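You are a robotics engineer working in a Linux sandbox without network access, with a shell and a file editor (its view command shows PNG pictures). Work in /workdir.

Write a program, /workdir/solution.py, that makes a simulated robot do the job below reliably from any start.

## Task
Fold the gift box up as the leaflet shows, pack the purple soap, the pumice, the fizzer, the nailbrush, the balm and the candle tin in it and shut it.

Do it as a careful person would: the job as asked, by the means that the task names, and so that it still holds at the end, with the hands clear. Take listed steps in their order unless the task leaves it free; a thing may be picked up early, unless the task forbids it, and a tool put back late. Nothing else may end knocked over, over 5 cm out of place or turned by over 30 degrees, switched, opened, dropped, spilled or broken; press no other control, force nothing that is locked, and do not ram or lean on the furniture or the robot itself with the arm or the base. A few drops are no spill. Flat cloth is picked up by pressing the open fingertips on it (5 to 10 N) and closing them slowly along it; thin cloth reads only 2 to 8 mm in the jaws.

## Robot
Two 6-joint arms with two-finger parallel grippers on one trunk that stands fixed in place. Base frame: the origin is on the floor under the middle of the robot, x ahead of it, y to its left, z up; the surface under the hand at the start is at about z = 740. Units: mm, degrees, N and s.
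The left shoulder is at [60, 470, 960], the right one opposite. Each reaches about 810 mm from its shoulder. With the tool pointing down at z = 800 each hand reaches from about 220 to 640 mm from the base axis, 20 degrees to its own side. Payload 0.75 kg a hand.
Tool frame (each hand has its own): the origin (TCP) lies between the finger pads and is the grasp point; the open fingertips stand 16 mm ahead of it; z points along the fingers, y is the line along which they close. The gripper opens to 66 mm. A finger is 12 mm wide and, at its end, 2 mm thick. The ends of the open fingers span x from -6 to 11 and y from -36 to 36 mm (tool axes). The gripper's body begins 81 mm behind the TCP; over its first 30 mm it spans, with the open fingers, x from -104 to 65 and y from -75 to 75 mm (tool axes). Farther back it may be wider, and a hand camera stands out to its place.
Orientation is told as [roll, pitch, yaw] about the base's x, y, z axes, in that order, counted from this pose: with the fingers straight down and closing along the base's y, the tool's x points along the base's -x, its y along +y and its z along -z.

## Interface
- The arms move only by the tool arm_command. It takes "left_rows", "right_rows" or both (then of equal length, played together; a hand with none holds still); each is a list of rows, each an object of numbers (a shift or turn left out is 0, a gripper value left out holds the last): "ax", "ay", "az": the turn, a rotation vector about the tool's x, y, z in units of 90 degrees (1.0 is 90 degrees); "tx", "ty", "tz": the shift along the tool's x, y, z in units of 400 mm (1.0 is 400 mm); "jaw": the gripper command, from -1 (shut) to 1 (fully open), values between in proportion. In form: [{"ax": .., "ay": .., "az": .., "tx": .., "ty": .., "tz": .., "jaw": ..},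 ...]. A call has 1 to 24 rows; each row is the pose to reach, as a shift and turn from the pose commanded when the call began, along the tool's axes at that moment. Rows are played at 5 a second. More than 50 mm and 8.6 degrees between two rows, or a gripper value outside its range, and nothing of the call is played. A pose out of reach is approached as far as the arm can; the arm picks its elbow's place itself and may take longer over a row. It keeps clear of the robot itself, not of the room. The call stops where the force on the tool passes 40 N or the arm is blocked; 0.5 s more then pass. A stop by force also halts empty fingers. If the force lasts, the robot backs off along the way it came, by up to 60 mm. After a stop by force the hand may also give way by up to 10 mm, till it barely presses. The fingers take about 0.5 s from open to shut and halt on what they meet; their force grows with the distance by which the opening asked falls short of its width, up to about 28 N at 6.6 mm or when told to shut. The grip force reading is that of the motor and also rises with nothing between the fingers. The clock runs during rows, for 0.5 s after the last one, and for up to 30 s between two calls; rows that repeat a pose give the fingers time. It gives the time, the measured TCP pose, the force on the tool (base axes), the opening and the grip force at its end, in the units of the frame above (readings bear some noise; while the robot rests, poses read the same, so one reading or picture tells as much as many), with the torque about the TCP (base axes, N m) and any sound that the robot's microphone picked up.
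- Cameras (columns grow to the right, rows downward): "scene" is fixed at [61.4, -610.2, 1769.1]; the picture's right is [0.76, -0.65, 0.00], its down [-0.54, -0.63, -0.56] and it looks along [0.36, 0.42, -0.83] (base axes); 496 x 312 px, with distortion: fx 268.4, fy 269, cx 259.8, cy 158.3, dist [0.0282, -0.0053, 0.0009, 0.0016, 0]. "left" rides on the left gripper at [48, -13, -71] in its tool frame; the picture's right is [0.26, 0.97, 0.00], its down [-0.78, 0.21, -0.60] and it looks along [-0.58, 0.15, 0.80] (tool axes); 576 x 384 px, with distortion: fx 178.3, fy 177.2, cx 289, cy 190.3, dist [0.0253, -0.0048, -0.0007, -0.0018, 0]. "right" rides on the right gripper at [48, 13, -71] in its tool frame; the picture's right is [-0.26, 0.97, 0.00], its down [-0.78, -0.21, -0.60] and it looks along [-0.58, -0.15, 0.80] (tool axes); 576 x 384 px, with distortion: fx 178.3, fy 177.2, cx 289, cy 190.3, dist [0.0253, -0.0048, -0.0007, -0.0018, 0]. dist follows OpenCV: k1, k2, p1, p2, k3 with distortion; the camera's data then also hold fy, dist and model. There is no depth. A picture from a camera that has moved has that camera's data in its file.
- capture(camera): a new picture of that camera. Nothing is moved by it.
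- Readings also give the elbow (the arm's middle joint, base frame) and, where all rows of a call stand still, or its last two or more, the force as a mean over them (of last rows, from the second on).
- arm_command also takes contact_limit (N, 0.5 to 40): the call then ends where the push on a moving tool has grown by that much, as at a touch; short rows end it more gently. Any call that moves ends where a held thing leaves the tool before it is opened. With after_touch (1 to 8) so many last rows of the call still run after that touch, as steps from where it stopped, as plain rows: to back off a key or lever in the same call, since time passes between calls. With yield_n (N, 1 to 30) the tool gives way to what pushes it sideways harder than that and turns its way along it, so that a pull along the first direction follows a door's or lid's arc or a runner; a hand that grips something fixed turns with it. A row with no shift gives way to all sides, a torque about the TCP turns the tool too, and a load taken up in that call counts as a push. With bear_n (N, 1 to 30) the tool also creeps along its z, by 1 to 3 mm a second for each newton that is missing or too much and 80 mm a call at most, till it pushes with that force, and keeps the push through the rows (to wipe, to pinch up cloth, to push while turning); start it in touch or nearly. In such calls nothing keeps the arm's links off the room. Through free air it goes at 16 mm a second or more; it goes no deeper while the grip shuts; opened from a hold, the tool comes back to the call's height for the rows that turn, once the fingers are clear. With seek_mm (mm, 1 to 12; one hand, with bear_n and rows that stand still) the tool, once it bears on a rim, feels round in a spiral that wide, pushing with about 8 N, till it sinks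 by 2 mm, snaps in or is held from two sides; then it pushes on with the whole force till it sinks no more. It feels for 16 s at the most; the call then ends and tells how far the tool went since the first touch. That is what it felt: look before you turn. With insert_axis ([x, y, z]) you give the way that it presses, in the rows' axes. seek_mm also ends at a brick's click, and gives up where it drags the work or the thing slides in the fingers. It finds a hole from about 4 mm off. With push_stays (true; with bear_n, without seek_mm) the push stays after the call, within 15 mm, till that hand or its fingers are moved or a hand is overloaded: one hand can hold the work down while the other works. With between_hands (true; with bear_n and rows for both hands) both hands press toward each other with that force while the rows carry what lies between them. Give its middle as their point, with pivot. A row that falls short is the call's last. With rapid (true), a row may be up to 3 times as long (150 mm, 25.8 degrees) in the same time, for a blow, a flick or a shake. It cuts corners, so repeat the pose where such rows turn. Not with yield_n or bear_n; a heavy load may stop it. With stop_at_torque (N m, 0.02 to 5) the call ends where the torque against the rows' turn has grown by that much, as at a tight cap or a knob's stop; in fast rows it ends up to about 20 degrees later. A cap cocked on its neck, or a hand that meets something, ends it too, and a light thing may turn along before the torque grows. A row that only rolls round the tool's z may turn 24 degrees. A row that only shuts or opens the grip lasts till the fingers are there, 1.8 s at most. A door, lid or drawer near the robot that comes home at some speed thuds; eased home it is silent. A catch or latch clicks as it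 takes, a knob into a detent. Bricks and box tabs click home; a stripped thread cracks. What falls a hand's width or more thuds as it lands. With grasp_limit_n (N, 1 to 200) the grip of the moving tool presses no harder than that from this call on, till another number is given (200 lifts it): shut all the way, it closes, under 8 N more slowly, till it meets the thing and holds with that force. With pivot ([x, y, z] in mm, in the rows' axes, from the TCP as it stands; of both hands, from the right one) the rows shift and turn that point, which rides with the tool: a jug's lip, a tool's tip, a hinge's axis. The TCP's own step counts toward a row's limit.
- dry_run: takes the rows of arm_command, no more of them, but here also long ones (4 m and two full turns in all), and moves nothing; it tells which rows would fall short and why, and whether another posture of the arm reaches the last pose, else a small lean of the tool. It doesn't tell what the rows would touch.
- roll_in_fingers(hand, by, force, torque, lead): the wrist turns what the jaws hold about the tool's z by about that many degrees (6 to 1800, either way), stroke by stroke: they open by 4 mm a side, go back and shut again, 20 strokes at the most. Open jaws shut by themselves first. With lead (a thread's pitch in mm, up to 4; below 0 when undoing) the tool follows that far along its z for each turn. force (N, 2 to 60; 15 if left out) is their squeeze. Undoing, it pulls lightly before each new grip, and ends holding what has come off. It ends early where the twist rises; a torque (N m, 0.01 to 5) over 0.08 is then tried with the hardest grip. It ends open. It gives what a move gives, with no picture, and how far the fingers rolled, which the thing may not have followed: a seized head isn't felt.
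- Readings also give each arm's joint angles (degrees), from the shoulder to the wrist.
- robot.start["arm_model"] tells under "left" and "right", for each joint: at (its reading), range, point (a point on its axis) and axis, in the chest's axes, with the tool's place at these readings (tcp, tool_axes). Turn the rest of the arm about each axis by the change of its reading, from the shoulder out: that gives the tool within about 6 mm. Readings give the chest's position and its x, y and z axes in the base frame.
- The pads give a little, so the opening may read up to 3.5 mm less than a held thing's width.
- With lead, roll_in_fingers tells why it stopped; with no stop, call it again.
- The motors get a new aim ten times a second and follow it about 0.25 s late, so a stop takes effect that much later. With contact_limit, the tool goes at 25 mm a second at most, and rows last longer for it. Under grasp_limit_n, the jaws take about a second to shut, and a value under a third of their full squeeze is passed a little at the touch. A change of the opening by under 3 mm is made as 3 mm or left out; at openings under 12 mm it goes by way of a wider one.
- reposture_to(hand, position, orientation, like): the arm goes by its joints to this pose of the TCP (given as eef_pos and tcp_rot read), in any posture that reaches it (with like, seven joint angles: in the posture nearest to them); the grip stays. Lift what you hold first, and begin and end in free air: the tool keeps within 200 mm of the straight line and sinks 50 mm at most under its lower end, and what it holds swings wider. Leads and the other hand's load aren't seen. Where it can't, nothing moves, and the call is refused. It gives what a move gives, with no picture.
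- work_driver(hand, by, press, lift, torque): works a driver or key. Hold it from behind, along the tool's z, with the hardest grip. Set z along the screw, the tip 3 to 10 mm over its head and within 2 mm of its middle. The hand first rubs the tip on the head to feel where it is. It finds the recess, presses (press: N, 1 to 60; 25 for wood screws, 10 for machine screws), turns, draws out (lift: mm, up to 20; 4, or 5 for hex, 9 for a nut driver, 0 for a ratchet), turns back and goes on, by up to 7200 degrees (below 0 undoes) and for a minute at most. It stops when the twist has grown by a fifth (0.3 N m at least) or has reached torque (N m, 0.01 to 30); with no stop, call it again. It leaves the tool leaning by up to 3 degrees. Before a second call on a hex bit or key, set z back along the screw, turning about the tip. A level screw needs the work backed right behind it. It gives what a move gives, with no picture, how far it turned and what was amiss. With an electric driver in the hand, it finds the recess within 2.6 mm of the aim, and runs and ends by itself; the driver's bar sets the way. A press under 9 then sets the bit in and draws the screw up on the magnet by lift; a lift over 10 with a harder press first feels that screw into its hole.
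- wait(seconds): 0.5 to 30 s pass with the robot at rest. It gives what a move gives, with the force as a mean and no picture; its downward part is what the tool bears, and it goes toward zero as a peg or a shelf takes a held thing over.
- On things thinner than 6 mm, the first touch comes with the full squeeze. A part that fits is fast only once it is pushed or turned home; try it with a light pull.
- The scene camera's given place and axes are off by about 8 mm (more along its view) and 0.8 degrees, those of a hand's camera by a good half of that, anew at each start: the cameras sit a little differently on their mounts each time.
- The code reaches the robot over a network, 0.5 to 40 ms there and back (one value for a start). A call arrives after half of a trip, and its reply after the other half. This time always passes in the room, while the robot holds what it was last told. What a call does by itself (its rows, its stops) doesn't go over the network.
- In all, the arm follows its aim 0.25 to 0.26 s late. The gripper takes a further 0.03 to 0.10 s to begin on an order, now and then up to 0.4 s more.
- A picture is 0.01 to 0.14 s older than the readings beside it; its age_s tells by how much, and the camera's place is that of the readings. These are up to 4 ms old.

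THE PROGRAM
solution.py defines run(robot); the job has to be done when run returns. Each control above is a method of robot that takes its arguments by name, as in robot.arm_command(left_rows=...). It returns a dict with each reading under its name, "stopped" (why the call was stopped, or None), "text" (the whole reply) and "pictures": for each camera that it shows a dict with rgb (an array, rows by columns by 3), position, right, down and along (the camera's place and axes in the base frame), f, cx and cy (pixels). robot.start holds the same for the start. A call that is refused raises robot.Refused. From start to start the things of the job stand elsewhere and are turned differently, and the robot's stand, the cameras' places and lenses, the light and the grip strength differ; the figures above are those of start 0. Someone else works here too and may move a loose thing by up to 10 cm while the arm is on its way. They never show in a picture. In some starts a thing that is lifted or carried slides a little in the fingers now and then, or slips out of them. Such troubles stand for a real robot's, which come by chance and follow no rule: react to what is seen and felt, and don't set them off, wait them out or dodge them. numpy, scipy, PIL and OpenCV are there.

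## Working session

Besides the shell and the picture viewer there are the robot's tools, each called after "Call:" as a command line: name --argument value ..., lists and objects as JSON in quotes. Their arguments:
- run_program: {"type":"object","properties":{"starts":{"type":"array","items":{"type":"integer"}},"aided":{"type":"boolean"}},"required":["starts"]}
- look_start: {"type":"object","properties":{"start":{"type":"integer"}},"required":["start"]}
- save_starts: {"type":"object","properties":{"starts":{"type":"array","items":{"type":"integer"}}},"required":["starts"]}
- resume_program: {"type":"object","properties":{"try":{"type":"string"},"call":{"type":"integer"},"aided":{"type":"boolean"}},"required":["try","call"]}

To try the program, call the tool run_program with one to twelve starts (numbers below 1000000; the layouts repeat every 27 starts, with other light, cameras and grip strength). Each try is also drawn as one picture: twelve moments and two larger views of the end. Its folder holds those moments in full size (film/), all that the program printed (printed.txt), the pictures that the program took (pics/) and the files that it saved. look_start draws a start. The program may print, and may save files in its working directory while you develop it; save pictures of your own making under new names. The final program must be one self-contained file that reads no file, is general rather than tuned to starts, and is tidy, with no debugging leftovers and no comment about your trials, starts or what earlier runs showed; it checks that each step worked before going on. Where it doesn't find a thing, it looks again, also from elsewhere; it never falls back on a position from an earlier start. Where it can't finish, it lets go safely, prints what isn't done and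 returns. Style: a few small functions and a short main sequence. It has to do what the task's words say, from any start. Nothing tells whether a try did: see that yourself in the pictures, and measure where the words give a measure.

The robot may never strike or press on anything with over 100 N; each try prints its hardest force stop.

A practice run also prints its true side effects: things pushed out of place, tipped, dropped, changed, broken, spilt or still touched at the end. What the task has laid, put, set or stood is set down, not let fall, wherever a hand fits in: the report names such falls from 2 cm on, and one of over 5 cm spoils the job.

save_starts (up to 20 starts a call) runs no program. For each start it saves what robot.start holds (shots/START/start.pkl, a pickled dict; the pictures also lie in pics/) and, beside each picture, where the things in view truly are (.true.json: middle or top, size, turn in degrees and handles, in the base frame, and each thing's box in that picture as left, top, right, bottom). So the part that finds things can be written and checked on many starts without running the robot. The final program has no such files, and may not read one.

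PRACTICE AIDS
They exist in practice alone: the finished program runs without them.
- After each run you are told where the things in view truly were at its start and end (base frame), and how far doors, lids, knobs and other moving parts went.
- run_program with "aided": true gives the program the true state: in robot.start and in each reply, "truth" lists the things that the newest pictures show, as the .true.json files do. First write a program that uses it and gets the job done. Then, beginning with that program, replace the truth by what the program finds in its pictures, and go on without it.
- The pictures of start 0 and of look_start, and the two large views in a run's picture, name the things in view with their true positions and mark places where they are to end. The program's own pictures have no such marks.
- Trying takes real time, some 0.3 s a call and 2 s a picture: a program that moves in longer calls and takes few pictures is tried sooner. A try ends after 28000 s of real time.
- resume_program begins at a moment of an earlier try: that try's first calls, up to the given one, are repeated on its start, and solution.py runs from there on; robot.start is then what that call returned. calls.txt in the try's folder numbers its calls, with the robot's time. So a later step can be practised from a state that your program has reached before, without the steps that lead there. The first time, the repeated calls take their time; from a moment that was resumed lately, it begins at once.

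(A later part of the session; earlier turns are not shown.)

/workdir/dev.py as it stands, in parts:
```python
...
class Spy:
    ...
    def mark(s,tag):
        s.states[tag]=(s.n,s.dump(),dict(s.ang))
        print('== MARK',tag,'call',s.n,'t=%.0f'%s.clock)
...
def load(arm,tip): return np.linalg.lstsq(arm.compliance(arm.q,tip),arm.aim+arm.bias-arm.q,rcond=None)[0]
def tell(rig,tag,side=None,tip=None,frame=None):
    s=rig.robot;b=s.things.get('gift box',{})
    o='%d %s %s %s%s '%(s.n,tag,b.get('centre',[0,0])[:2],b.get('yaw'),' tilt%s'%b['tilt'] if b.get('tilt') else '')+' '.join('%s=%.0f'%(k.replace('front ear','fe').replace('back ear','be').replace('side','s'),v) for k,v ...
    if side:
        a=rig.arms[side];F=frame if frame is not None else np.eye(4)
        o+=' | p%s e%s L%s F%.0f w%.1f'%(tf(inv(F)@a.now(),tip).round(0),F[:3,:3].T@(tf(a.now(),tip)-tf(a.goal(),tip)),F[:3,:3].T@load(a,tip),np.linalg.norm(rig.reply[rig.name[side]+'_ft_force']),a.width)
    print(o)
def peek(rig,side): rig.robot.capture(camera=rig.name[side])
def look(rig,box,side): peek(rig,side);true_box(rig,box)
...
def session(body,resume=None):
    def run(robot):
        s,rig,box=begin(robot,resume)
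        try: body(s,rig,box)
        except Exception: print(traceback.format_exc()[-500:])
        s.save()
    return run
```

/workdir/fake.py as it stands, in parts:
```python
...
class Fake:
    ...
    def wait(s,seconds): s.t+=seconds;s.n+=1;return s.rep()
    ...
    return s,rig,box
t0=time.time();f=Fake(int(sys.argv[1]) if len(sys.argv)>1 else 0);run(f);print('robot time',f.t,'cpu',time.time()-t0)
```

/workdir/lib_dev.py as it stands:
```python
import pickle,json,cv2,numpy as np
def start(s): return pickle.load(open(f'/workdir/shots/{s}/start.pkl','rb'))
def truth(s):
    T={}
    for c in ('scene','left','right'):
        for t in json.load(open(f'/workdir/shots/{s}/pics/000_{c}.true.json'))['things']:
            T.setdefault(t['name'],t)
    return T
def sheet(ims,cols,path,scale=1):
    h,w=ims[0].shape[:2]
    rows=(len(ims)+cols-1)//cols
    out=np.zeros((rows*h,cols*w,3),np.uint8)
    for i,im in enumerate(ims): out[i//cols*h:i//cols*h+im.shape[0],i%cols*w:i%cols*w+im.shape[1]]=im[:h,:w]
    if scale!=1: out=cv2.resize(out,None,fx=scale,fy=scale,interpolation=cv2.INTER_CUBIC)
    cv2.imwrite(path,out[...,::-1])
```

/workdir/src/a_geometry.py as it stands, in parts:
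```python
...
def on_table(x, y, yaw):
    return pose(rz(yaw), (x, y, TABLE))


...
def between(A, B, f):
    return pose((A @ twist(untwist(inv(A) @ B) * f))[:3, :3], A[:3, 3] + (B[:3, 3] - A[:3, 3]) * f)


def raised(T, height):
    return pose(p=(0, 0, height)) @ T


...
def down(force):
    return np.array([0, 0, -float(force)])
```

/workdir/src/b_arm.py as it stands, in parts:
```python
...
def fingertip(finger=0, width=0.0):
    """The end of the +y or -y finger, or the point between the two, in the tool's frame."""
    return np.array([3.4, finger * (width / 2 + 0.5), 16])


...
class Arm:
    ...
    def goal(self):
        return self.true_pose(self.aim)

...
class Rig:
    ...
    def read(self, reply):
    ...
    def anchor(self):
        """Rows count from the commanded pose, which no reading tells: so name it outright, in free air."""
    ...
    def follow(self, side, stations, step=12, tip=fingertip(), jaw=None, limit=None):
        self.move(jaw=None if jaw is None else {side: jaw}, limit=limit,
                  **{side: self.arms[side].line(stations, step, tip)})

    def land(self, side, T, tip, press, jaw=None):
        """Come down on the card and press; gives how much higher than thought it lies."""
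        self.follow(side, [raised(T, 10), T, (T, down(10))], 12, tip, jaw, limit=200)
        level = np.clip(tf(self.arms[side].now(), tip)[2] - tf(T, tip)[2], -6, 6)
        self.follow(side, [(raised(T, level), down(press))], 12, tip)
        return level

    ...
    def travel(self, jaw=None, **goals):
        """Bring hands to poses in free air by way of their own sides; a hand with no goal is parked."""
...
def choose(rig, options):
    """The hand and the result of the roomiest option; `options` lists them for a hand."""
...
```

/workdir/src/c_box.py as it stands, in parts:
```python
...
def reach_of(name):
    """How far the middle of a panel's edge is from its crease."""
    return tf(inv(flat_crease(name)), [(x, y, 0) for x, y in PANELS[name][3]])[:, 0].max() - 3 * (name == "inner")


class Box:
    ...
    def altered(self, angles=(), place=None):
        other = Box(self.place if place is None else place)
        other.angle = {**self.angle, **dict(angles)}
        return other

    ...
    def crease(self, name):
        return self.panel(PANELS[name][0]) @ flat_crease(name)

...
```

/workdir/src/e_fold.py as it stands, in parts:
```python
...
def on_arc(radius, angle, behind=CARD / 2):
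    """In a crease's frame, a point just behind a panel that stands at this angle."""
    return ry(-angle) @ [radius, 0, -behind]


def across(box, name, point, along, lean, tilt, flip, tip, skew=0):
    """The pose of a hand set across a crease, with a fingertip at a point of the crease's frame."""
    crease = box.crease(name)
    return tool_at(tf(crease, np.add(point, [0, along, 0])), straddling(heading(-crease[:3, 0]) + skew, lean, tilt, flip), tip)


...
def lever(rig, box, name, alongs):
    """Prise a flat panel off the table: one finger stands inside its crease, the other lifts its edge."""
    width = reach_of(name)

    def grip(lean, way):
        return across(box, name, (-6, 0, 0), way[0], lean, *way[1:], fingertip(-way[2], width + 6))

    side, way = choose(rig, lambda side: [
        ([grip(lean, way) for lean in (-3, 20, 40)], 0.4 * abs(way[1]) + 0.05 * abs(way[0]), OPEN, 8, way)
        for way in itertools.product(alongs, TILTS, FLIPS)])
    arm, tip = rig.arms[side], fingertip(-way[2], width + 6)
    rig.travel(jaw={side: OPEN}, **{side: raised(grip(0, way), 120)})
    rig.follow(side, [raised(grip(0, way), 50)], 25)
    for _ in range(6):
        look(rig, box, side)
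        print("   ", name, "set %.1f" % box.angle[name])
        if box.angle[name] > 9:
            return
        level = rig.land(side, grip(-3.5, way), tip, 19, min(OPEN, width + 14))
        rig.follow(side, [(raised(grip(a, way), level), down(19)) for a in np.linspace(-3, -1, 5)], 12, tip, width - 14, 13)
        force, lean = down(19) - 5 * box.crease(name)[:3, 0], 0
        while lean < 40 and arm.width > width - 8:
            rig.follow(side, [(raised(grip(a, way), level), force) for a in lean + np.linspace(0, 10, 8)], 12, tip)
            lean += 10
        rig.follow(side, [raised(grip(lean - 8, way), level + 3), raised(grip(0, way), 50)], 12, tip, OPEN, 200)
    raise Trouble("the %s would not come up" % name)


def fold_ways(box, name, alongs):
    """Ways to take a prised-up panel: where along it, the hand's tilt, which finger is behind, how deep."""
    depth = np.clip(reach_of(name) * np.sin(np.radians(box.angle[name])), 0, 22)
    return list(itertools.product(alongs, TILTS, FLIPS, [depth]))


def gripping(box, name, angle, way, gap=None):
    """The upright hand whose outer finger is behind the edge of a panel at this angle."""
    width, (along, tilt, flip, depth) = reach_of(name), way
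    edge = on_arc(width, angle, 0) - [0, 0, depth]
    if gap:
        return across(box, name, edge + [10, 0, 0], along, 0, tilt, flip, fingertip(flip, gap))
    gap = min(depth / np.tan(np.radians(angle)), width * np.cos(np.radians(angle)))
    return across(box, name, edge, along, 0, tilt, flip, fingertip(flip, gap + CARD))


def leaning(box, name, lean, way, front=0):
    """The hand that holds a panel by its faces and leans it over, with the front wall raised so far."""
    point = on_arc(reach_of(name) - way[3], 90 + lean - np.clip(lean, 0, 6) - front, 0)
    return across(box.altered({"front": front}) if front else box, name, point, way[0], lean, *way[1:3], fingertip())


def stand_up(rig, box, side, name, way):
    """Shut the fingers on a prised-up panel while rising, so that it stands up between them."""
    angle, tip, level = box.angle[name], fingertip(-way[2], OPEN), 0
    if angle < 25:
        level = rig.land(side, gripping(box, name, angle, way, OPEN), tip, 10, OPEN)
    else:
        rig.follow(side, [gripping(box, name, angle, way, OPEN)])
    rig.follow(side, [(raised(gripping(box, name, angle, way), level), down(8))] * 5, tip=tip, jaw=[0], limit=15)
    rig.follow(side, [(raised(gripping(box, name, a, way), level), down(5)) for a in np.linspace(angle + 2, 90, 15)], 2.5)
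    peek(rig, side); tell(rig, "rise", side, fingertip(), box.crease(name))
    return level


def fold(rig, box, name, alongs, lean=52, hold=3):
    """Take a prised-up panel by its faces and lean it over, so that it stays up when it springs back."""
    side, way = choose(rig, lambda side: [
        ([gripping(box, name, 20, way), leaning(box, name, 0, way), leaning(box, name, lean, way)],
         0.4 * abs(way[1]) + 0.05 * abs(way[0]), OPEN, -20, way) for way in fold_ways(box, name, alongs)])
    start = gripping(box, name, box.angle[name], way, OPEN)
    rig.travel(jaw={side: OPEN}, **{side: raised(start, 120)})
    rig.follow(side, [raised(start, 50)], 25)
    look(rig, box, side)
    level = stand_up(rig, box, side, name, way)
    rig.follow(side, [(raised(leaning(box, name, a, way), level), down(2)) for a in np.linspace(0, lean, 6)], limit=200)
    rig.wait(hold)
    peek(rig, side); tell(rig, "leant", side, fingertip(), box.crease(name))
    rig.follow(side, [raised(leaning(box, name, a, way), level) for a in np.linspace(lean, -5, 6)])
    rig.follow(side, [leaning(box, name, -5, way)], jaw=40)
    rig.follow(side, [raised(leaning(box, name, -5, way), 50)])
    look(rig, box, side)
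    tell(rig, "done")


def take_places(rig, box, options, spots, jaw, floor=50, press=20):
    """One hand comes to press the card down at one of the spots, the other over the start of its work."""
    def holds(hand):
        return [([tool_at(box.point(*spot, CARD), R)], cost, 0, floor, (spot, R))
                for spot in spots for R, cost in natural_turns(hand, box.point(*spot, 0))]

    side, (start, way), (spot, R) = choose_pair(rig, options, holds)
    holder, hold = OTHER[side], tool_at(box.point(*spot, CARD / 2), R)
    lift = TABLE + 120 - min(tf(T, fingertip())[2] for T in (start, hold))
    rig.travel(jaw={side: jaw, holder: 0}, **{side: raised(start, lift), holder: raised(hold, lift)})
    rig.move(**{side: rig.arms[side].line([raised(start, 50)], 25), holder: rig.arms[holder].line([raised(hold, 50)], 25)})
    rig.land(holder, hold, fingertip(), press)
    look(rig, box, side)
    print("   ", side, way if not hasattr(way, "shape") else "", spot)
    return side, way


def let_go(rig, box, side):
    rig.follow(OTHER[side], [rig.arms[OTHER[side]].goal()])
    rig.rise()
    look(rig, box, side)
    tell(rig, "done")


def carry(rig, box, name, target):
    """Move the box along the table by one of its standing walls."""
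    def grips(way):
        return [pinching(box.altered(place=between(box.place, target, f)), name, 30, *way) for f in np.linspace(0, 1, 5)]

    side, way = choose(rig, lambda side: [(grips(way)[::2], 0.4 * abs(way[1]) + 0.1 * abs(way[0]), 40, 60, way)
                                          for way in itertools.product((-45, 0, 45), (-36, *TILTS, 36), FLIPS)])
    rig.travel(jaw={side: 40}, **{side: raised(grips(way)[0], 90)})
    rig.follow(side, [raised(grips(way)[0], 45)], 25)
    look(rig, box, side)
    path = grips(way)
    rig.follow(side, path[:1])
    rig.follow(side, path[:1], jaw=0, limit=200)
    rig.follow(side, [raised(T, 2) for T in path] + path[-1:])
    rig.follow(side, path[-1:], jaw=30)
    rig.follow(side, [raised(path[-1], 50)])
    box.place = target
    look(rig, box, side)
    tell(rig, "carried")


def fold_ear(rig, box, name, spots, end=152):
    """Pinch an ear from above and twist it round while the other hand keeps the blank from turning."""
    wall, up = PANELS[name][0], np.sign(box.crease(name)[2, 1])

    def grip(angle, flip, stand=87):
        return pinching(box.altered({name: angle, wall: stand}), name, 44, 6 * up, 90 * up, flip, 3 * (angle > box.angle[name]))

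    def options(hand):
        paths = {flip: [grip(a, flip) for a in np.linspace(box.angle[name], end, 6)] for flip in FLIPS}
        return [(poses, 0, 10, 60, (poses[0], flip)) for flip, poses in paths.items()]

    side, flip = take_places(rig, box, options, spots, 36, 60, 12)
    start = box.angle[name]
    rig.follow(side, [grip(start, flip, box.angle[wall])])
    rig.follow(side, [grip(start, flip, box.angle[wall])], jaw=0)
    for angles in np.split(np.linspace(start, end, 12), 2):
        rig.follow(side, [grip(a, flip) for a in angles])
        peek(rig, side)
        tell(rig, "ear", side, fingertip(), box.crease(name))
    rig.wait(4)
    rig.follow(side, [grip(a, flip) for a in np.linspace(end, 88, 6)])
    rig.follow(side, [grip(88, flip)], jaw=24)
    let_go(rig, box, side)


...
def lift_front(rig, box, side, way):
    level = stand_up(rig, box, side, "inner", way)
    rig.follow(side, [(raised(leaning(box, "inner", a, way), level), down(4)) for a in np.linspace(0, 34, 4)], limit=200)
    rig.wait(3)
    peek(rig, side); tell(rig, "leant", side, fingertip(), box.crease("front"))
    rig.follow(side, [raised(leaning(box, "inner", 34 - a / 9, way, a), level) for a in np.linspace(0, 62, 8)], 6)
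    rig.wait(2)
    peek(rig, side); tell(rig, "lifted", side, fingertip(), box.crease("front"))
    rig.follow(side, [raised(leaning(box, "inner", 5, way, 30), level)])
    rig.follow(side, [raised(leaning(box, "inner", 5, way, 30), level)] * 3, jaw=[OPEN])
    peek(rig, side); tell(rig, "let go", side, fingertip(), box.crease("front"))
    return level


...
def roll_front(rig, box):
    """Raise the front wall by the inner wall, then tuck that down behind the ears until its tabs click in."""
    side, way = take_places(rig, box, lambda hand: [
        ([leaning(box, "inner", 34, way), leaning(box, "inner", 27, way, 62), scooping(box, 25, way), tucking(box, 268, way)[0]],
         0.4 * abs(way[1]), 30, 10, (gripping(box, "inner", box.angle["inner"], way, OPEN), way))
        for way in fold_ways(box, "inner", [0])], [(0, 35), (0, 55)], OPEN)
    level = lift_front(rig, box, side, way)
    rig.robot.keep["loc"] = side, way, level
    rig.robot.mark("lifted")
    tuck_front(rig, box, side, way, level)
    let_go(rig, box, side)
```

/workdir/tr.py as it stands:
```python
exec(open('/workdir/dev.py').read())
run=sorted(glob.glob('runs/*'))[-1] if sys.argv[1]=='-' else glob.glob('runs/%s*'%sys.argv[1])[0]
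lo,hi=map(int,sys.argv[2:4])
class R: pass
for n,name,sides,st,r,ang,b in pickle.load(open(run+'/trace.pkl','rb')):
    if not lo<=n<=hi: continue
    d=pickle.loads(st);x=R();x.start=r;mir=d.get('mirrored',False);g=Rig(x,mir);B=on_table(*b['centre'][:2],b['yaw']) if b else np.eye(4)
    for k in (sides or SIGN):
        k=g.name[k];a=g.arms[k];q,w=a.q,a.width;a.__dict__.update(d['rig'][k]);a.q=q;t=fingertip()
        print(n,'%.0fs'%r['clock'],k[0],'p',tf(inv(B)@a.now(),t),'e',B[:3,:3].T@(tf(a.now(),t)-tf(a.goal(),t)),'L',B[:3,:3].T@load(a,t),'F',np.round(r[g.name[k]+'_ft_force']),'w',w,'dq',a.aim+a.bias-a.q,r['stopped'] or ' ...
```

```bash
cd /workdir; python3 - <<'E'
p='src/e_fold.py';s=open(p).read()
a=s.index('def fold(rig');b=s.index('def take_places')
s=s[:a]+'''def flattening(box, name, angle, lean, way, clear):
    """The pose and the opening with the outer fingertip on a leaning panel and the inner one just over the card."""
    outer = on_arc(reach_of(name) - way[3], angle, 2)
    width = np.clip((outer[2] - CARD / 2 - clear) / np.sin(np.radians(lean)), 0, OPEN)
    return across(box, name, outer, way[0], lean, *way[1:3], fingertip(way[2], width)), width


def fold(rig, box, name, alongs, end):
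    """Take a prised-up panel by its faces, lean it over and press it down, so that it springs back to upright."""
    side, way = choose(rig, lambda side: [
        ([gripping(box, name, 20, way), leaning(box, name, 0, way), leaning(box, name, 52, way)],
         0.4 * abs(way[1]) + 0.05 * abs(way[0]), OPEN, -20, way) for way in fold_ways(box, name, alongs)])
    start = gripping(box, name, box.angle[name], way, OPEN)
    rig.travel(jaw={side: OPEN}, **{side: raised(start, 120)})
    rig.follow(side, [raised(start, 50)], 25)
    look(rig, box, side)
    level = stand_up(rig, box, side, name, way)
    rig.follow(side, [(raised(leaning(box, name, a, way), level), down(2)) for a in np.linspace(0, 52, 6)], limit=200)
    peek(rig, side); tell(rig, "leant", side, fingertip(), box.crease(name))
    last = np.degrees(np.arcsin((on_arc(reach_of(name) - way[3], end, 2)[2] - CARD / 2) / 60))
    steps = [flattening(box, name, *values, way, clear) for *values, clear in zip(
        np.r_[[136] * 4, np.linspace(137, end, 10)], np.r_[[52] * 4, np.linspace(48, last, 10)],
        np.r_[16, 12, 8, 5, np.linspace(4, 0, 10)])]
    poses, widths = [raised(T, level) for T, _ in steps], [width for _, width in steps]
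    rig.follow(side, [(T, down(force)) for T, force in zip(poses, np.linspace(4, 9, 14))] + [(poses[-1], down(15))], 20,
               jaw=[0, *widths, widths[-1]])
    rig.wait(3)
    peek(rig, side); tell(rig, "pressed", side, fingertip(way[2], widths[-1]), box.crease(name))
    rig.follow(side, [raised(across(box, name, on_arc(reach_of(name) - way[3], a, 2), way[0], lean, *way[1:3],
                                    fingertip(way[2], widths[-1])), level) for a, lean in ((130, 15), (100, 5), (65, 0))], 8)
    rig.follow(side, [raised(rig.arms[side].goal(), 50)], 25)
    look(rig, box, side)
    tell(rig, "done")


'''+s[b:]
s=s.replace('''    rig.robot.keep["loc"] = side, way, level
''','''    rig.robot.keep["loc"] = side, way, level
''')
open(p,'w').write(s)
E
cat > solution.py <<'E'
exec(open('/workdir/dev.py').read())
def body(s,rig,box):
  rig.travel();rig.anchor()
  lever(rig,box,'side-',(-40,0,40));s.mark('l-')
  fold(rig,box,'side-',(-40,0,40),151);s.mark('s-')
  carry(rig,box,'side-',on_table(345,0,0));s.mark('carried')
  lever(rig,box,'side+',(-40,0,40));s.mark('l+')
  fold(rig,box,'side+',(-40,0,40),151);s.mark('s+')
  lever(rig,box,'inner',(0,));s.mark('li')
run=session(body)
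E
python3 fake.py | tail -30
```

```text
    . score [(10, 'left'), (21, 'right')]
    side- set 0.0
    side- set 0.0
    side- set 0.0
    side- set 0.0
    side- set 0.0
    side- set 0.0
Traceback (most recent call last):
  File "<string>", line 71, in run
  File "<string>", line 4, in body
  File "/workdir/src/e_fold.py", line 50, in lever
    raise Trouble("the %s would not come up" % name)
Trouble: the side- would not come up

robot time 55.39999999999999 cpu 0.2928581237792969
```

```bash
cd /workdir; python3 - <<'E'
s=open('/workdir/fake.py').read()
s=s.replace('''t0=time.time();f=Fake''','''_lever,_fold,_look=lever,fold,look
def lever(rig,box,name,*a):
    global look
    n=[0]
    def look(rig,box,side):
        n[0]+=1
        if n[0]>1: box.angle[name]=20
    _lever(rig,box,name,*a);look=_look
def fold(rig,box,name,*a): _fold(rig,box,name,*a);box.angle[name]=88
t0=time.time();f=Fake''')
open('/workdir/fake.py','w').write(s)
E
python3 fake.py | tail -30
```

```text
    . score [(10, 'left'), (21, 'right')]
    side- set 0.0
    side- set 20.0
== MARK l- call 10 t=20
    . score [(8, 'left')]
== MARK s- call 29 t=57
    . score [(24, 'left'), (24, 'right')]
== MARK carried call 40 t=74
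    . score [(22, 'left'), (22, 'right')]
    side+ set 0.0
    side+ set 20.0
== MARK l+ call 48 t=90
    . score [(23, 'left'), (23, 'right')]
== MARK s+ call 67 t=127
    . score [(30, 'right')]
    inner set 0.0
    inner set 20.0
== MARK li call 76 t=146
robot time 146.39999999999998 cpu 0.8733310699462891
```

```bash
cd /workdir; cat > solution.py <<'E'
exec(open('/workdir/dev.py').read())
def body(s,rig,box):
  rig.travel();rig.anchor()
  lever(rig,box,'side-',(-40,0,40));s.mark('l-')
  fold(rig,box,'side-',(-40,0,40),151);s.mark('s-')
  carry(rig,box,'side-',on_table(345,0,0));s.mark('carried')
  lever(rig,box,'side+',(-40,0,40));s.mark('l+')
  fold(rig,box,'side+',(-40,0,40),151);s.mark('s+')
  lever(rig,box,'inner',(0,));s.mark('li')
  if not all(84<box.angle[k]<97 for k in ('side+','side-')): return
  for name,spots in (('back ear+',[(0,-117)]),('back ear-',[(0,-117)]),('front ear+',[(0,120)]),('front ear-',[(0,120)])):
    fold_ear(rig,box,name,spots);s.mark(name)
  roll_front(rig,box);s.mark('front')
run=session(body)
E
python3 fake.py | tail -12
```

```text
== MARK back ear- call 116 t=226
    . right gap inf room 30 25
    right 1 (0, 120)
== MARK front ear+ call 136 t=266
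    . right gap 20 room 25 22
    right 1 (0, 120)
== MARK front ear- call 156 t=304
    . right gap 14 room 27 11
    right (0, 0, -1, np.float64(17.06680515195087)) (0, 55)
== MARK lifted call 177 t=342
== MARK front call 201 t=366
robot time 365.6 cpu 2.7605106830596924
```

Call:
run_program --starts '[0]' --aided true

```text
start 0: the program ran to its end; ended at 68 s after 35 calls; force stops 0; side effects: none; picture: runs/050_start0/film.png
truly, at the start (base frame, mm): gift box middle [390.0, 13.0, 741.0], turned 12.0 degrees; purple soap middle [550.0, 255.0, 750.0], turned 81.0 degrees; gift box inside top [389.0, 14.0, 743.0], turned 12.0 degrees; pumice middle [572.0, 496.0, 750.0], turned 145.0 degrees; fizzer middle [681.0, -171.0, 749.0], turned 29.0 degrees; nailbrush middle [674.0, -369.0, 751.0], turned 100.0 degrees; balm middle [423.0, 543.0, 749.0], turned 128.0 degrees; candle tin middle [529.0, -372.0, 749.0], turned -107.0 degrees; gift box left back ear middle [256.0, 104.0, 741.0], turned to 0.0 degrees (shut 90.0, open 0.0); gift box back wall middle [365.0, 127.0, 741.0], turned to -0.0 degrees (shut 90.0, open 0.0); gift box left lid wing middle [242.0, 219.0, 741.0], turned to 0.0 degrees (shut 90.0, open 0.0); gift box left side middle [280.0, -11.0, 741.0], turned to 0.0 degrees (shut 90.0, open 0.0); gift box lid middle [342.0, 237.0, 741.0], turned to 0.0 degrees (shut 90.0, open 0.0); gift box right back ear middle [475.0, 150.0, 741.0], turned to 0.0 degrees (shut 90.0, open 0.0); gift box right lid wing middle [441.0, 261.0, 741.0], turned to 0.0 degrees (shut 90.0, open 0.0); gift box lid flap middle [320.0, 342.0, 741.0], turned to 0.0 degrees (shut 90.0, open 0.0)
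truly, at the end (base frame, mm): gift box middle [439.0, 24.0, 742.0], turned 15.0 degrees; purple soap middle [550.0, 255.0, 750.0], turned 81.0 degrees; gift box inside top [439.0, 25.0, 743.0], turned 15.0 degrees; pumice middle [572.0, 496.0, 750.0], turned 145.0 degrees; fizzer middle [681.0, -171.0, 749.0], turned 29.0 degrees; nailbrush middle [674.0, -369.0, 751.0], turned 100.0 degrees; balm middle [423.0, 543.0, 749.0], turned 128.0 degrees; candle tin middle [529.0, -372.0, 749.0], turned -107.0 degrees; gift box left side middle [348.0, 0.0, 766.0], turned to 72.2 degrees (shut 90.0, open 0.0); gift box left back ear middle [318.0, 113.0, 766.0], turned to -1.2 degrees (shut 90.0, open 0.0); gift box left front ear middle [377.0, -114.0, 766.0], turned to -1.2 degrees (shut 90.0, open 0.0); gift box back wall middle [409.0, 137.0, 742.0], turned to -0.0 degrees (shut 90.0, open 0.0); gift box front wall middle [469.0, -90.0, 742.0], turned to 0.1 degrees (shut 90.0, open 0.0); gift box wall top middle [476.0, -118.0, 742.0], turned to -0.0 degrees (shut 90.0, open 0.0); gift box inner wall middle [483.0, -145.0, 742.0], turned to -0.0 degrees (shut 90.0, open 0.0); gift box left lid wing middle [281.0, 223.0, 742.0], turned to 0.1 degrees (shut 90.0, open 0.0)
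truly, parts that move: gift box left back ear turns from 90 (shut) to 0 (open) degrees: 0 at the start, -1.7 to 0 on the way, -1.2 at the end; gift box back wall turns from 90 (shut) to 0 (open) degrees: -0 at the start, -0 to 0.3 on the way, -0 at the end; gift box left lid wing turns from 90 (shut) to 0 (open) degrees: 0 at the start, 0 to 0.1 on the way, 0.1 at the end; gift box left side turns from 90 (shut) to 0 (open) degrees: 0 at the start, 0 to 137 on the way, 72.2 at the end; gift box lid turns from 90 (shut) to 0 (open) degrees: 0 at the start, 0 to 0 on the way, -0 at the end; gift box right back ear turns from 90 (shut) to 0 (open) degrees: 0 at the start, 0 to 0.2 on the way, 0.2 at the end; gift box right lid wing turns from 90 (shut) to 0 (open) degrees: 0 at the start, 0 to 0 on the way, -0 at the end; gift box lid flap turns from 90 (shut) to 0 (open) degrees: 0 at the start, 0 to 0 on the way, -0 at the end
    . score [(10, 'left'), (21, 'right')]
    side- set 0.0
    side- set 14.9
== MARK l- call 16 t=30
    . score [(11, 'left')]
27 rise [424.0, 25.0] 14.0 tilt2 s-=47 s+=2 | p[ 2. -4. 32.] e[ 3.7 -4.3 -7.3] L[-0.8  1.3 -1.6] F6 w11.9
29 leant [397.0, 14.0] 12.0 be-=-2 s-=137 fe-=-2 s+=1 | p[-27.  -2.  26.] e[ 0.2 -2.  -1.7] L[-0.6  1.9 -1.2] F11 w2.4
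32 pressed [434.0, 20.0] 15.0 be-=-1 s-=86 fe-=-1 s+=1 | p[-22.   1.  20.] e[10.3  0.8 -2. ] L[ -3.5   4.5 -15.6] F23 w59.2
35 done [439.0, 24.0] 15.0 be-=-1 s-=72 fe-=-1 s+=1
== MARK s- call 35 t=68
.1 * abs(way[0]), 40, 60, way)
                ~~~~~~^^^^^^^^^^^^^^^^^^^^^^^^^^^^^^^^^^^^^^^^^^^^^^^^^^^^^^^^^^^^^^^^^^^^^^^^^^^^^^^^^^^^^^^^^
                                          for way in itertools.product((-45, 0, 45), (-36, *TILTS, 36), FLIPS)])
                                          ^^^^^^^^^^^^^^^^^^^^^^^^^^^^^^^^^^^^^^^^^^^^^^^^^^^^^^^^^^^^^^^^^^^^^^
  File "/workdir/src/b_arm.py", line 310, in choose
    raise Trouble("no hand gets there")
<run_path>.Trouble: no hand gets there
```

```bash
cd /workdir; cut -c1-200 runs/050_start0/printed.txt | head -40
```

```text
    . score [(10, 'left'), (21, 'right')]
    side- set 0.0
    side- set 14.9
== MARK l- call 16 t=30
    . score [(11, 'left')]
27 rise [424.0, 25.0] 14.0 tilt2 s-=47 s+=2 | p[ 2. -4. 32.] e[ 3.7 -4.3 -7.3] L[-0.8  1.3 -1.6] F6 w11.9
29 leant [397.0, 14.0] 12.0 be-=-2 s-=137 fe-=-2 s+=1 | p[-27.  -2.  26.] e[ 0.2 -2.  -1.7] L[-0.6  1.9 -1.2] F11 w2.4
32 pressed [434.0, 20.0] 15.0 be-=-1 s-=86 fe-=-1 s+=1 | p[-22.   1.  20.] e[10.3  0.8 -2. ] L[ -3.5   4.5 -15.6] F23 w59.2
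35 done [439.0, 24.0] 15.0 be-=-1 s-=72 fe-=-1 s+=1
== MARK s- call 35 t=68
.1 * abs(way[0]), 40, 60, way)
                ~~~~~~^^^^^^^^^^^^^^^^^^^^^^^^^^^^^^^^^^^^^^^^^^^^^^^^^^^^^^^^^^^^^^^^^^^^^^^^^^^^^^^^^^^^^^^^^
                                          for way in itertools.product((-45, 0, 45), (-36, *TILTS, 36), FLIPS)])
                                          ^^^^^^^^^^^^^^^^^^^^^^^^^^^^^^^^^^^^^^^^^^^^^^^^^^^^^^^^^^^^^^^^^^^^^^
  File "/workdir/src/b_arm.py", line 310, in choose
    raise Trouble("no hand gets there")
<run_path>.Trouble: no hand gets there
```

```bash
cd /workdir; python3 tr.py 050 6 32 | cut -c1-170; python3 - <<'E'
import pickle
for n,name,sides,st,r,ang,b in pickle.load(open('/workdir/runs/050_start0/trace.pkl','rb')): print(n,round(r['clock'],1),name,sides,end='; ')
E
```

```text
6 13s r p [-111.2  -39.    51. ] e [-1.5  1.1 -0.4] L [ 0.4 -0.2  0.5] F [-0.  0.  2.] w 66.0 dq [-0.3 -0.1  0.2  0.3 -0.2 -0.5] 
8 15s r p [-109.7  -39.8    1.3] e [-0.1  0.3  1.7] L [  1.4   1.7 -13.6] F [ 2. -0. 22.] w 66.0 dq [ 0.2  1.3  0.9 -0.7 -0.4  0.3] 
9 16s r p [-110.   -40.6    1.5] e [-0.4 -0.6  0.5] L [  0.3   0.6 -21. ] F [ 3.  8. 12.] w 65.3 dq [ 0.1  2.4  1.  -0.4  0.4 -0.9] 
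10 18s r p [-110.6  -39.8    1.5] e [-3.1 -0.3 -0.7] L [  1.5   1.2 -20.8] F [-4. -6. 24.] w 54.1 dq [-0.2  2.5  0.6 -0.1  0.6 -0.1] 
11 20s r p [-109.7  -40.3    6.7] e [-2.7 -0.8 -1.1] L [  6.2   1.2 -19.7] F [-8. -5. 21.] w 53.7 dq [-1.8  2.2  0.3 -0.9  0.1 -0.1] 
12 23s r p [-110.6  -41.1   10.2] e [-4.7 -0.6 -2.5] L [  7.6   2.3 -19.5] F [-10.  -6.  22.] w 48.3 dq [-1.9  1.7  0.6 -1.3 -0.9  0.6] 
13 25s r p [-108.8  -40.9   14.4] e [-5.  -0.4 -3. ] L [  7.9   2.3 -18.8] F [-9. -6. 22.] w 47.3 dq [-2.   1.7  0.5 -1.5 -1.   0.6] 
14 27s r p [-105.7  -40.7   17.8] e [-4.9 -0.2 -3.6] L [  7.5   1.6 -17.6] F [-9. -3. 20.] w 47.3 dq [-2.   1.7  0.2 -1.8 -0.8  0.8] 
15 30s r p [-119.   -39.7   53. ] e [-0.4 -0.5  1.6] L [ 2.   2.3 -3.4] F [ 4.  7. -3.] w 66.0 dq [ 0.1  0.4 -0.3 -0.3  0.1  0.5] 
17 31s r p [-119.4  -39.5  108.8] e [-0.7 -0.2 -1.1] L [0.4 0.3 0.7] F [ 1. -0. -4.] w 66.0 dq [-0.1 -0.2  0.1  0.2 -0.2  0. ] 
18 34s l p [153.5 316.6 353.9] e [-1.7  1.9  0.5] L [ 7.  -3.9 -1.4] F [-1. -2.  0.] w 66.0 dq [ 0.2  0.5 -0.4 -0.1 -0.   0.2] 
18 34s r p [ -33.8 -379.2  317.8] e [-1.5  0.3 -1.4] L [3.8 0.2 0.5] F [6. 1. 2.] w 66.0 dq [-0.3  0.1 -0.2  0.6 -0.1 -0.5] 
19 37s l p [-117.1   -3.9  123.4] e [-4.6 -3.9  1.9] L [0.2 4.2 1.1] F [-3.  6. -0.] w 66.0 dq [-0.7 -0.1  0.5  0.3 -0.  -0.7] 
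20 38s l p [-113.6    1.    52.6] e [-1.1  1.   1.1] L [ 1.2 -4.1 -3.3] F [-0. -2.  2.] w 66.0 dq [-0.1  0.4 -0.5 -0.   0.3  0.2] 
22 41s l p [-113.5    0.9    2.8] e [-1.   0.9  1.3] L [  1.2  -4.6 -14.1] F [-1.  2. 17.] w 66.0 dq [-0.1  1.6  0.4  0.   0.3  1.1] 
23 42s l p [-113.5    1.1    2.7] e [-1.1  1.  -0.3] L [  0.8  -3.1 -11.7] F [ 2. -4.  4.] w 66.0 dq [-0.2  1.4  0.4  0.8  0.5  0.5] 
24 44s l p [-112.3   -0.1    3. ] e [-2.  -0.3  0.1] L [ 0.2  0.6 -8.2] F [-2.  4. 15.] w 47.6 dq [-0.1  1.   0.6 -0.8 -0.   1.6] 
25 49s l p [-116.     2.3   31.6] e [-20.6   3.4  -9.4] L [ 5.6 -5.3 -2.8] F [-1. -1. -3.] w 13.3 dq [-2.3  0.6 -1.5  0.8  1.6 -1.6] 
26 52s l p [-114.9    2.7   33.7] e [-3.6  4.4 -7.3] L [ 0.8 -1.3 -1.6] F [-4.  5.  3.] w 11.9 dq [-0.2  0.1 -0.  -0.3 -0.2  0.7] 
28 56s l p [-57.4   1.6  27.6] e [-0.2  2.  -1.7] L [ 0.6 -1.9 -1.2] F [-8.  6.  4.] w 2.4 dq [-0.   0.6 -0.6  0.2  0.4  0.8] 
30 61s l p [-71.1   3.8  11.6] e [-10.5  -0.8  -2. ] L [  3.   -2.8 -15.4] F [-4.  2. 20.] w 59.5 dq [-1.1  2.   0.6 -1.   0.1  0.1] 
31 64s l p [-70.9   3.7  11.6] e [-10.3  -0.9  -2. ] L [  3.   -2.8 -15.3] F [-4.  2. 22.] w 59.2 dq [-1.1  2.   0.7 -1.  -0.   0.2] 
31 64s r p [ -91.2 -373.8  317.7] e [-3.7  0.2 -1.5] L [10.3  0.  -0.9] F [1. 1. 0.] w 66.0 dq [-0.1  0.4 -0.5  0.4 -0.3 -0.5] 
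1 2.3 arm_command ['left', 'right']; 2 3.1 reposture_to []; 3 3.8 reposture_to []; 4 9.2 arm_command ['left', 'right']; 5 11.9 arm_command ['right']; 6 13.2 arm_command ['right']; 8 14.9 arm_command ['right']; 9 15.9 arm_command ['right']; 10 17.6 arm_command ['right']; 11 20.0 arm_command ['right']; 12 22.6 arm_command ['right']; 13 24.7 arm_command ['right']; 14 26.8 arm_command ['right']; 15 29.6 arm_command ['right']; 17 31.0 arm_command ['right']; 18 34.1 arm_command ['left', 'right']; 19 37.2 arm_command ['left']; 20 38.5 arm_command ['left']; 22 40.9 arm_command ['left']; 23 41.8 arm_command ['left']; 24 43.5 arm_command ['left']; 25 49.0 arm_command ['left']; 26 51.5 arm_command ['left']; 28 55.7 arm_command ['left']; 30 60.6 arm_command ['left']; 31 64.1 wait []; 33 66.5 arm_command ['left']; 34 67.8 arm_command ['left']; 
```

```bash
cd /workdir; python3 - <<'E'
p='src/e_fold.py';s=open(p).read()
s=s.replace('''        while lean < 40 and arm.width > width - 8:
            rig.follow(side, [(raised(grip(a, way), level), force) for a in lean + np.linspace(0, 10, 8)], 12, tip)
            lean += 10''','''        while lean < 48 and arm.width > width - 8:
            rig.follow(side, [(raised(grip(a, way), level), force) for a in lean + np.linspace(0, 12, 8)], 12, tip)
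            lean += 12''')
s=s.replace("for lean in (-3, 20, 40)], 0.4","for lean in (-3, 24, 48)], 0.4").replace("0.05 * abs(way[0]), OPEN, 8, way)","0.05 * abs(way[0]), OPEN, -10, way)")
a=s.index('def gripping');b=s.index('def leaning')
s=s[:a]+'''def gripping(box, name, angle, way):
    """The upright hand that shuts on a panel at this angle, with the outer finger behind its edge."""
    width, (along, tilt, flip, depth) = reach_of(name), way
    gap = min(depth / np.tan(np.radians(angle)), width * np.cos(np.radians(angle)))
    return across(box, name, on_arc(width, angle, 0) - [0, 0, depth], along, 0, tilt, flip, fingertip(flip, gap + CARD))


def gape(box, name):
    return OPEN if box.angle[name] < 65 else 34


def astride(box, name, way):
    """The upright, open hand with a panel between its fingers."""
    point = on_arc(reach_of(name), box.angle[name], 0) + [12, 0, -way[3]]
    return across(box, name, point, way[0], 0, *way[1:3], fingertip(way[2], gape(box, name)))


'''+s[b:]
a=s.index('def stand_up');b=s.index('def flattening')
s=s[:a]+'''def stand_up(rig, box, side, name, way):
    """Shut the fingers on a prised-up panel while rising, so that it stands up between them."""
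    angle, tip, level = box.angle[name], fingertip(-way[2], OPEN), 0
    if angle < 25:
        level = rig.land(side, astride(box, name, way), tip, 10)
    else:
        rig.follow(side, [astride(box, name, way)])
    rig.follow(side, [(raised(gripping(box, name, angle, way), level), down(8 * (angle < 25)))] * 5, tip=tip, jaw=[0], limit=15)
    for angles, limit in ((np.arange(angle + 2, 38, 4), 15), (np.arange(90, max(angle, 37), -6)[::-1], 200)):
        rig.follow(side, [(raised(gripping(box, name, a, way), level), down(4)) for a in angles], 2.5, limit=limit)
    peek(rig, side); tell(rig, "rise", side, fingertip(), box.crease(name))
    return level


'''+s[b:]
a=s.index('def fold(rig');b=s.index('def take_places')
s=s[:a]+'''def fold(rig, box, name, alongs, spots, end):
    """Take a prised-up panel by its faces, lean it over and press it down, so that it springs back to upright."""
    side, way = take_places(rig, box, lambda hand: [
        ([gripping(box, name, 20, way), leaning(box, name, 0, way), leaning(box, name, 52, way)],
         0.4 * abs(way[1]) + 0.05 * abs(way[0]), 40, -20, (astride(box, name, way), way))
        for way in fold_ways(box, name, alongs)], spots, gape(box, name), press=15)
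    level = stand_up(rig, box, side, name, way)
    rig.follow(side, [(raised(leaning(box, name, a, way), level), down(2)) for a in np.linspace(0, 52, 6)])
    peek(rig, side); tell(rig, "leant", side, fingertip(), box.crease(name))
    last = np.degrees(np.arcsin((on_arc(reach_of(name) - way[3], end, 2)[2] - CARD / 2) / 60))
    steps = [flattening(box, name, *values, way, clear) for *values, clear in zip(
        np.r_[[136] * 4, np.linspace(137, end, 10)], np.r_[[52] * 4, np.linspace(48, last, 10)],
        np.r_[16, 12, 8, 5, np.linspace(4, 0, 10)])]
    poses, widths = [raised(T, level) for T, _ in steps], [width for _, width in steps]
    inward = -box.crease(name)[:3, 0]
    rig.follow(side, [(T, down(force) + 4 * inward) for T, force in zip(poses, np.linspace(4, 9, 14))]
               + [(poses[-1], down(15) + 3 * inward)], 20, jaw=[0, *widths, widths[-1]])
    rig.wait(3)
    peek(rig, side); tell(rig, "pressed", side, fingertip(way[2], widths[-1]), box.crease(name))
    rig.follow(side, [raised(across(box, name, on_arc(reach_of(name) - way[3], a, 2), way[0], lean, *way[1:3],
                                    fingertip(way[2], widths[-1])), level) for a, lean in ((130, 15), (100, 5), (65, 0))], 8)
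    let_go(rig, box, side)


'''+s[b:]
a=s.index('def carry');b=s.index('def fold_ear')
s=s[:a]+'''def carry(rig, box, name, alongs, target):
    """Move the box along the table by one of its walls."""
    def grips(way):
        return [leaning(box.altered(place=between(box.place, target, f)), name, 0, way) for f in np.linspace(0, 1, 5)]

    side, way = choose(rig, lambda side: [
        ([astride(box, name, way)] + grips(way)[::2], 0.4 * abs(way[1]) + 0.1 * abs(way[0]), 40, 50, way)
        for way in fold_ways(box, name, alongs)])
    rig.travel(jaw={side: gape(box, name)}, **{side: raised(astride(box, name, way), 110)})
    rig.follow(side, [raised(astride(box, name, way), 50)], 25)
    look(rig, box, side)
    level = stand_up(rig, box, side, name, way)
    path = [raised(T, level) for T in grips(way)]
    rig.follow(side, [raised(T, 2) for T in path] + path[-1:])
    box.place = target
    rig.follow(side, [raised(leaning(box, name, 0, way), level)] * 3, jaw=[gape(box, name)])
    rig.follow(side, [raised(rig.arms[side].goal(), 50)], 25)
    look(rig, box, side)
    tell(rig, "carried")


'''+s[b:]
s=s.replace('''(gripping(box, "inner", box.angle["inner"], way, OPEN), way))''','''(astride(box, "inner", way), way))''').replace("for a in np.linspace(0, 34, 4)], limit=200)","for a in np.linspace(0, 34, 4)])")
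open(p,'w').write(s)
E
cat > solution.py <<'E'
exec(open('/workdir/dev.py').read())
def body(s,rig,box):
  rig.travel();rig.anchor()
  lever(rig,box,'side-',(-40,0,40));s.mark('l-')
  carry(rig,box,'side-',(-40,0,40),on_table(345,0,0));s.mark('carried')
  lever(rig,box,'side+',(-40,0,40));s.mark('l+')
  spots=[(0,-120),(0,-170),(0,200),(0,260)]
  fold(rig,box,'side+',(-40,0,40),spots,151);s.mark('s+')
  fold(rig,box,'side-',(-40,0,40),spots,151);s.mark('s-')
  lever(rig,box,'inner',(0,));s.mark('li')
  if not all(84<box.angle[k]<97 for k in ('side+','side-')): return
  for name,spots in (('back ear+',[(0,-117)]),('back ear-',[(0,-117)]),('front ear+',[(0,120)]),('front ear-',[(0,120)])):
    fold_ear(rig,box,name,spots);s.mark(name)
  roll_front(rig,box);s.mark('front')
run=session(body)
E
sed -i 's/^def fold(rig,box,name,\*a).*/&\n_carry=carry\ndef carry(rig,box,name,*a): _carry(rig,box,name,*a);box.angle[name]=max(46,box.angle[name])/' fake.py
python3 fake.py | tail -42
```

```text
    . score [(10, 'left'), (14, 'right')]
    side- set 0.0
    side- set 20.0
== MARK l- call 10 t=21
    . score [(22, 'left'), (26, 'right')]
== MARK carried call 25 t=47
    . score [(23, 'left'), (23, 'right')]
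    side+ set 0.0
    side+ set 20.0
== MARK l+ call 33 t=63
    . left gap inf room 30 30
    left (40, 12, 1, np.float64(17.511431338274235)) (0, -170)
== MARK s+ call 56 t=108
   for way in fold_ways(box, name, alongs)], spots, gape(box, name), press=15)
        ^^^^^^^^^^^^^^^^^^^^^^^^^^^^^^^^^^^^^^^^^^^^^^^^^^^^^^^^^^^^^^^^^^^^^^^^^^^
  File "/workdir/src/e_fold.py", line 133, in take_places
    side, (start, way), (spot, R) = choose_pair(rig, options, holds)
                                    ~~~~~~~~~~~^^^^^^^^^^^^^^^^^^^^^
  File "/workdir/src/b_arm.py", line 333, in choose_pair
    raise Trouble("the two hands find no room")
Trouble: the two hands find no room

robot time 108.10000000000002 cpu 1.1049165725708008
```

```bash
cd /workdir; sed -i 's/(\[gripping(box, name, 20, way), leaning(box, name, 0, way), leaning(box, name, 52, way)\],/([astride(box, name, way), leaning(box, name, 0, way), leaning(box, name, 52, way)],/' src/e_fold.py; python3 fake.py | tail -42
```

```text
    . score [(10, 'left'), (14, 'right')]
    side- set 0.0
    side- set 20.0
== MARK l- call 10 t=21
    . score [(22, 'left'), (26, 'right')]
== MARK carried call 25 t=47
    . score [(23, 'left'), (23, 'right')]
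    side+ set 0.0
    side+ set 20.0
== MARK l+ call 33 t=63
    . left gap inf room 30 30
    left (40, 12, 1, np.float64(17.511431338274235)) (0, -170)
== MARK s+ call 56 t=108
    . left gap inf room 4 30
    left (0, -12, 1, np.float64(22.0)) (0, -170)
^^^^^^^^^^^^^^^^^^^^^^^^^^^^^^^^^^
  File "/workdir/src/b_arm.py", line 231, in follow
    **{side: self.arms[side].line(stations, step, tip)})
             ~~~~~~~~~~~~~~~~~~~~^^^^^^^^^^^^^^^^^^^^^
  File "/workdir/src/b_arm.py", line 137, in line
    new_lead = self.compliance(self.solve(B), tip) @ force
                               ~~~~~~~~~~^^^
  File "/workdir/src/b_arm.py", line 124, in solve
    raise Trouble("out of the %s arm's reach" % self.side)
Trouble: out of the left arm's reach

robot time 135.4 cpu 1.3528070449829102
```

```bash
cd /workdir; cat > t1.py <<'E'
exec(open('/workdir/dev.py').read())
for x in (345,365,385):
  box=Box(on_table(x,0,0));box.angle['side-']=46
  for tilt in (-24,-12,0,12,24):
    way=(0,tilt,1,22)
    print(x,tilt,ik('left',leaning(box,'side-',52,way)),ik('left',flattening(box,'side-',136,52,way,5)[0]), tf(astride(box,'side-',way),GRIPPER_BODY).min(0))
import pickle
print([(j['range']) for j in pickle.load(open('shots/0/start.pkl','rb'))['arm_model']['left']['joints']])
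E
python3 t1.py
```

```text
345 -24 [ 45.4  60.   66.   53.9  81.  124.6] [ 45.   61.5  64.1  53.7  81.5 124.7] [169.4 -22.  815. ]
345 -12 [ 47.6  67.6  47.7  45.3  94.2 134.4] [ 47.2  69.4  45.2  45.2  95.  134.7] [169.4 -42.2 839.1]
345 0 [ 50.1  84.9  11.2  42.2 115.9 148. ] [ 49.8  85.5  11.2  41.9 115.7 147.3] [169.4 -60.6 838.3]
345 12 [ 52.9  84.8  11.2  36.4 124.3 146.8] [ 52.6  85.4  11.2  35.9 124.1 146.1] [169.4 -81.7 823.9]
345 24 [ 55.9  85.2  11.2  29.8 132.3 144.3] [ 55.5  85.8  11.2  29.2 132.  143.5] [ 169.4 -124.2  806.6]
365 -24 [ 43.9  62.8  59.9  52.8  84.  126.6] [ 43.6  64.4  57.8  52.6  84.5 126.7] [189.4 -22.  815. ]
365 -12 [ 46.1  72.   38.4  45.1  98.6 137. ] [ 45.8  74.4  34.8  45.1  99.7 137.6] [189.4 -42.2 839.1]
365 0 [ 48.7  84.8  11.2  41.6 116.9 146.9] [ 48.4  85.3  11.2  41.3 116.7 146.2] [189.4 -60.6 838.3]
365 12 [ 51.5  84.7  11.2  35.5 125.2 145.5] [ 51.2  85.2  11.2  35.  125.  144.8] [189.4 -81.7 823.9]
365 24 [ 54.5  85.1  11.2  28.6 133.  142.7] [ 54.1  85.7  11.2  28.  132.7 142. ] [ 189.4 -124.2  806.6]
385 -24 [ 42.5  66.1  52.7  51.9  87.3 128.9] [ 42.2  67.9  50.3  51.7  87.9 129.2] [209.4 -22.  815. ]
385 -12 [ 44.8  79.7  22.5  45.7 105.3 142. ] [ 44.4  85.9  11.2  46.7 109.1 145.6] [209.4 -42.2 839.1]
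385 0 [ 47.4  84.7  11.2  41.  117.9 145.9] [ 47.   85.2  11.2  40.6 117.7 145.2] [209.4 -60.6 838.3]
385 12 [ 50.2  84.6  11.2  34.6 126.1 144.3] [ 49.9  85.1  11.2  34.2 125.8 143.6] [209.4 -81.7 823.9]
385 24 [ 53.1  85.   11.2  27.4 133.7 141.2] [ 52.8  85.5  11.2  26.8 133.4 140.4] [ 209.4 -124.2  806.6]Traceback (most recent call last):
  File "/workdir/t1.py", line 8, in <module>
    print([(j['range']) for j in pickle.load(open('shots/0/start.pkl','rb'))['arm_model']['left']['joints']])
                                 ~~~~~~~~~~~~~~~~~~~~~~~~~~~~~~~~~~~~~~~~~~~~~~~~~~~~~~~~~~~~~~~~^^^^^^^^^^
KeyError: 'joints'
```

```bash
cd /workdir; sed -i 's/(\[astride(box, name, way), leaning(box, name, 0, way), leaning(box, name, 52, way)\],/([astride(box, name, way), leaning(box, name, 0, way), flattening(box, name, 136, 52, way, 5)[0]],/' src/e_fold.py; sed -i 's/on_table(345,0,0)/on_table(360,0,0)/' solution.py; python3 fake.py | tail -42
```

```text
    . score [(10, 'left'), (14, 'right')]
    side- set 0.0
    side- set 20.0
== MARK l- call 10 t=21
    . score [(22, 'left'), (26, 'right')]
== MARK carried call 25 t=46
    . score [(19, 'left'), (18, 'right')]
    side+ set 0.0
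    side+ set 20.0
== MARK l+ call 33 t=62
    . left gap inf room 29 30
    left (40, 12, 1, np.float64(17.511431338274235)) (0, -170)
== MARK s+ call 55 t=103
    . left gap inf room 6 30
    left (-40, -12, 1, np.float64(22.0)) (0, -120)
== MARK s- call 76 t=143
    . score [(25, 'right')]
    inner set 0.0
    inner set 20.0
== MARK li call 84 t=163
    . left gap inf room 30 25
    left -1 (0, -117)
== MARK back ear+ call 105 t=203
    . left gap 19 room 25 22
    left -1 (0, -117)
== MARK back ear- call 125 t=246
    . right gap inf room 30 25
    right 1 (0, 120)
== MARK front ear+ call 145 t=286
    . right gap 21 room 25 22
    right 1 (0, 120)
== MARK front ear- call 164 t=324
    . right gap 14 room 27 11
    right (0, 0, -1, np.float64(17.06680515195087)) (0, 55)
== MARK lifted call 185 t=361
== MARK front call 209 t=385
robot time 384.9000000000001 cpu 3.2413930892944336
```

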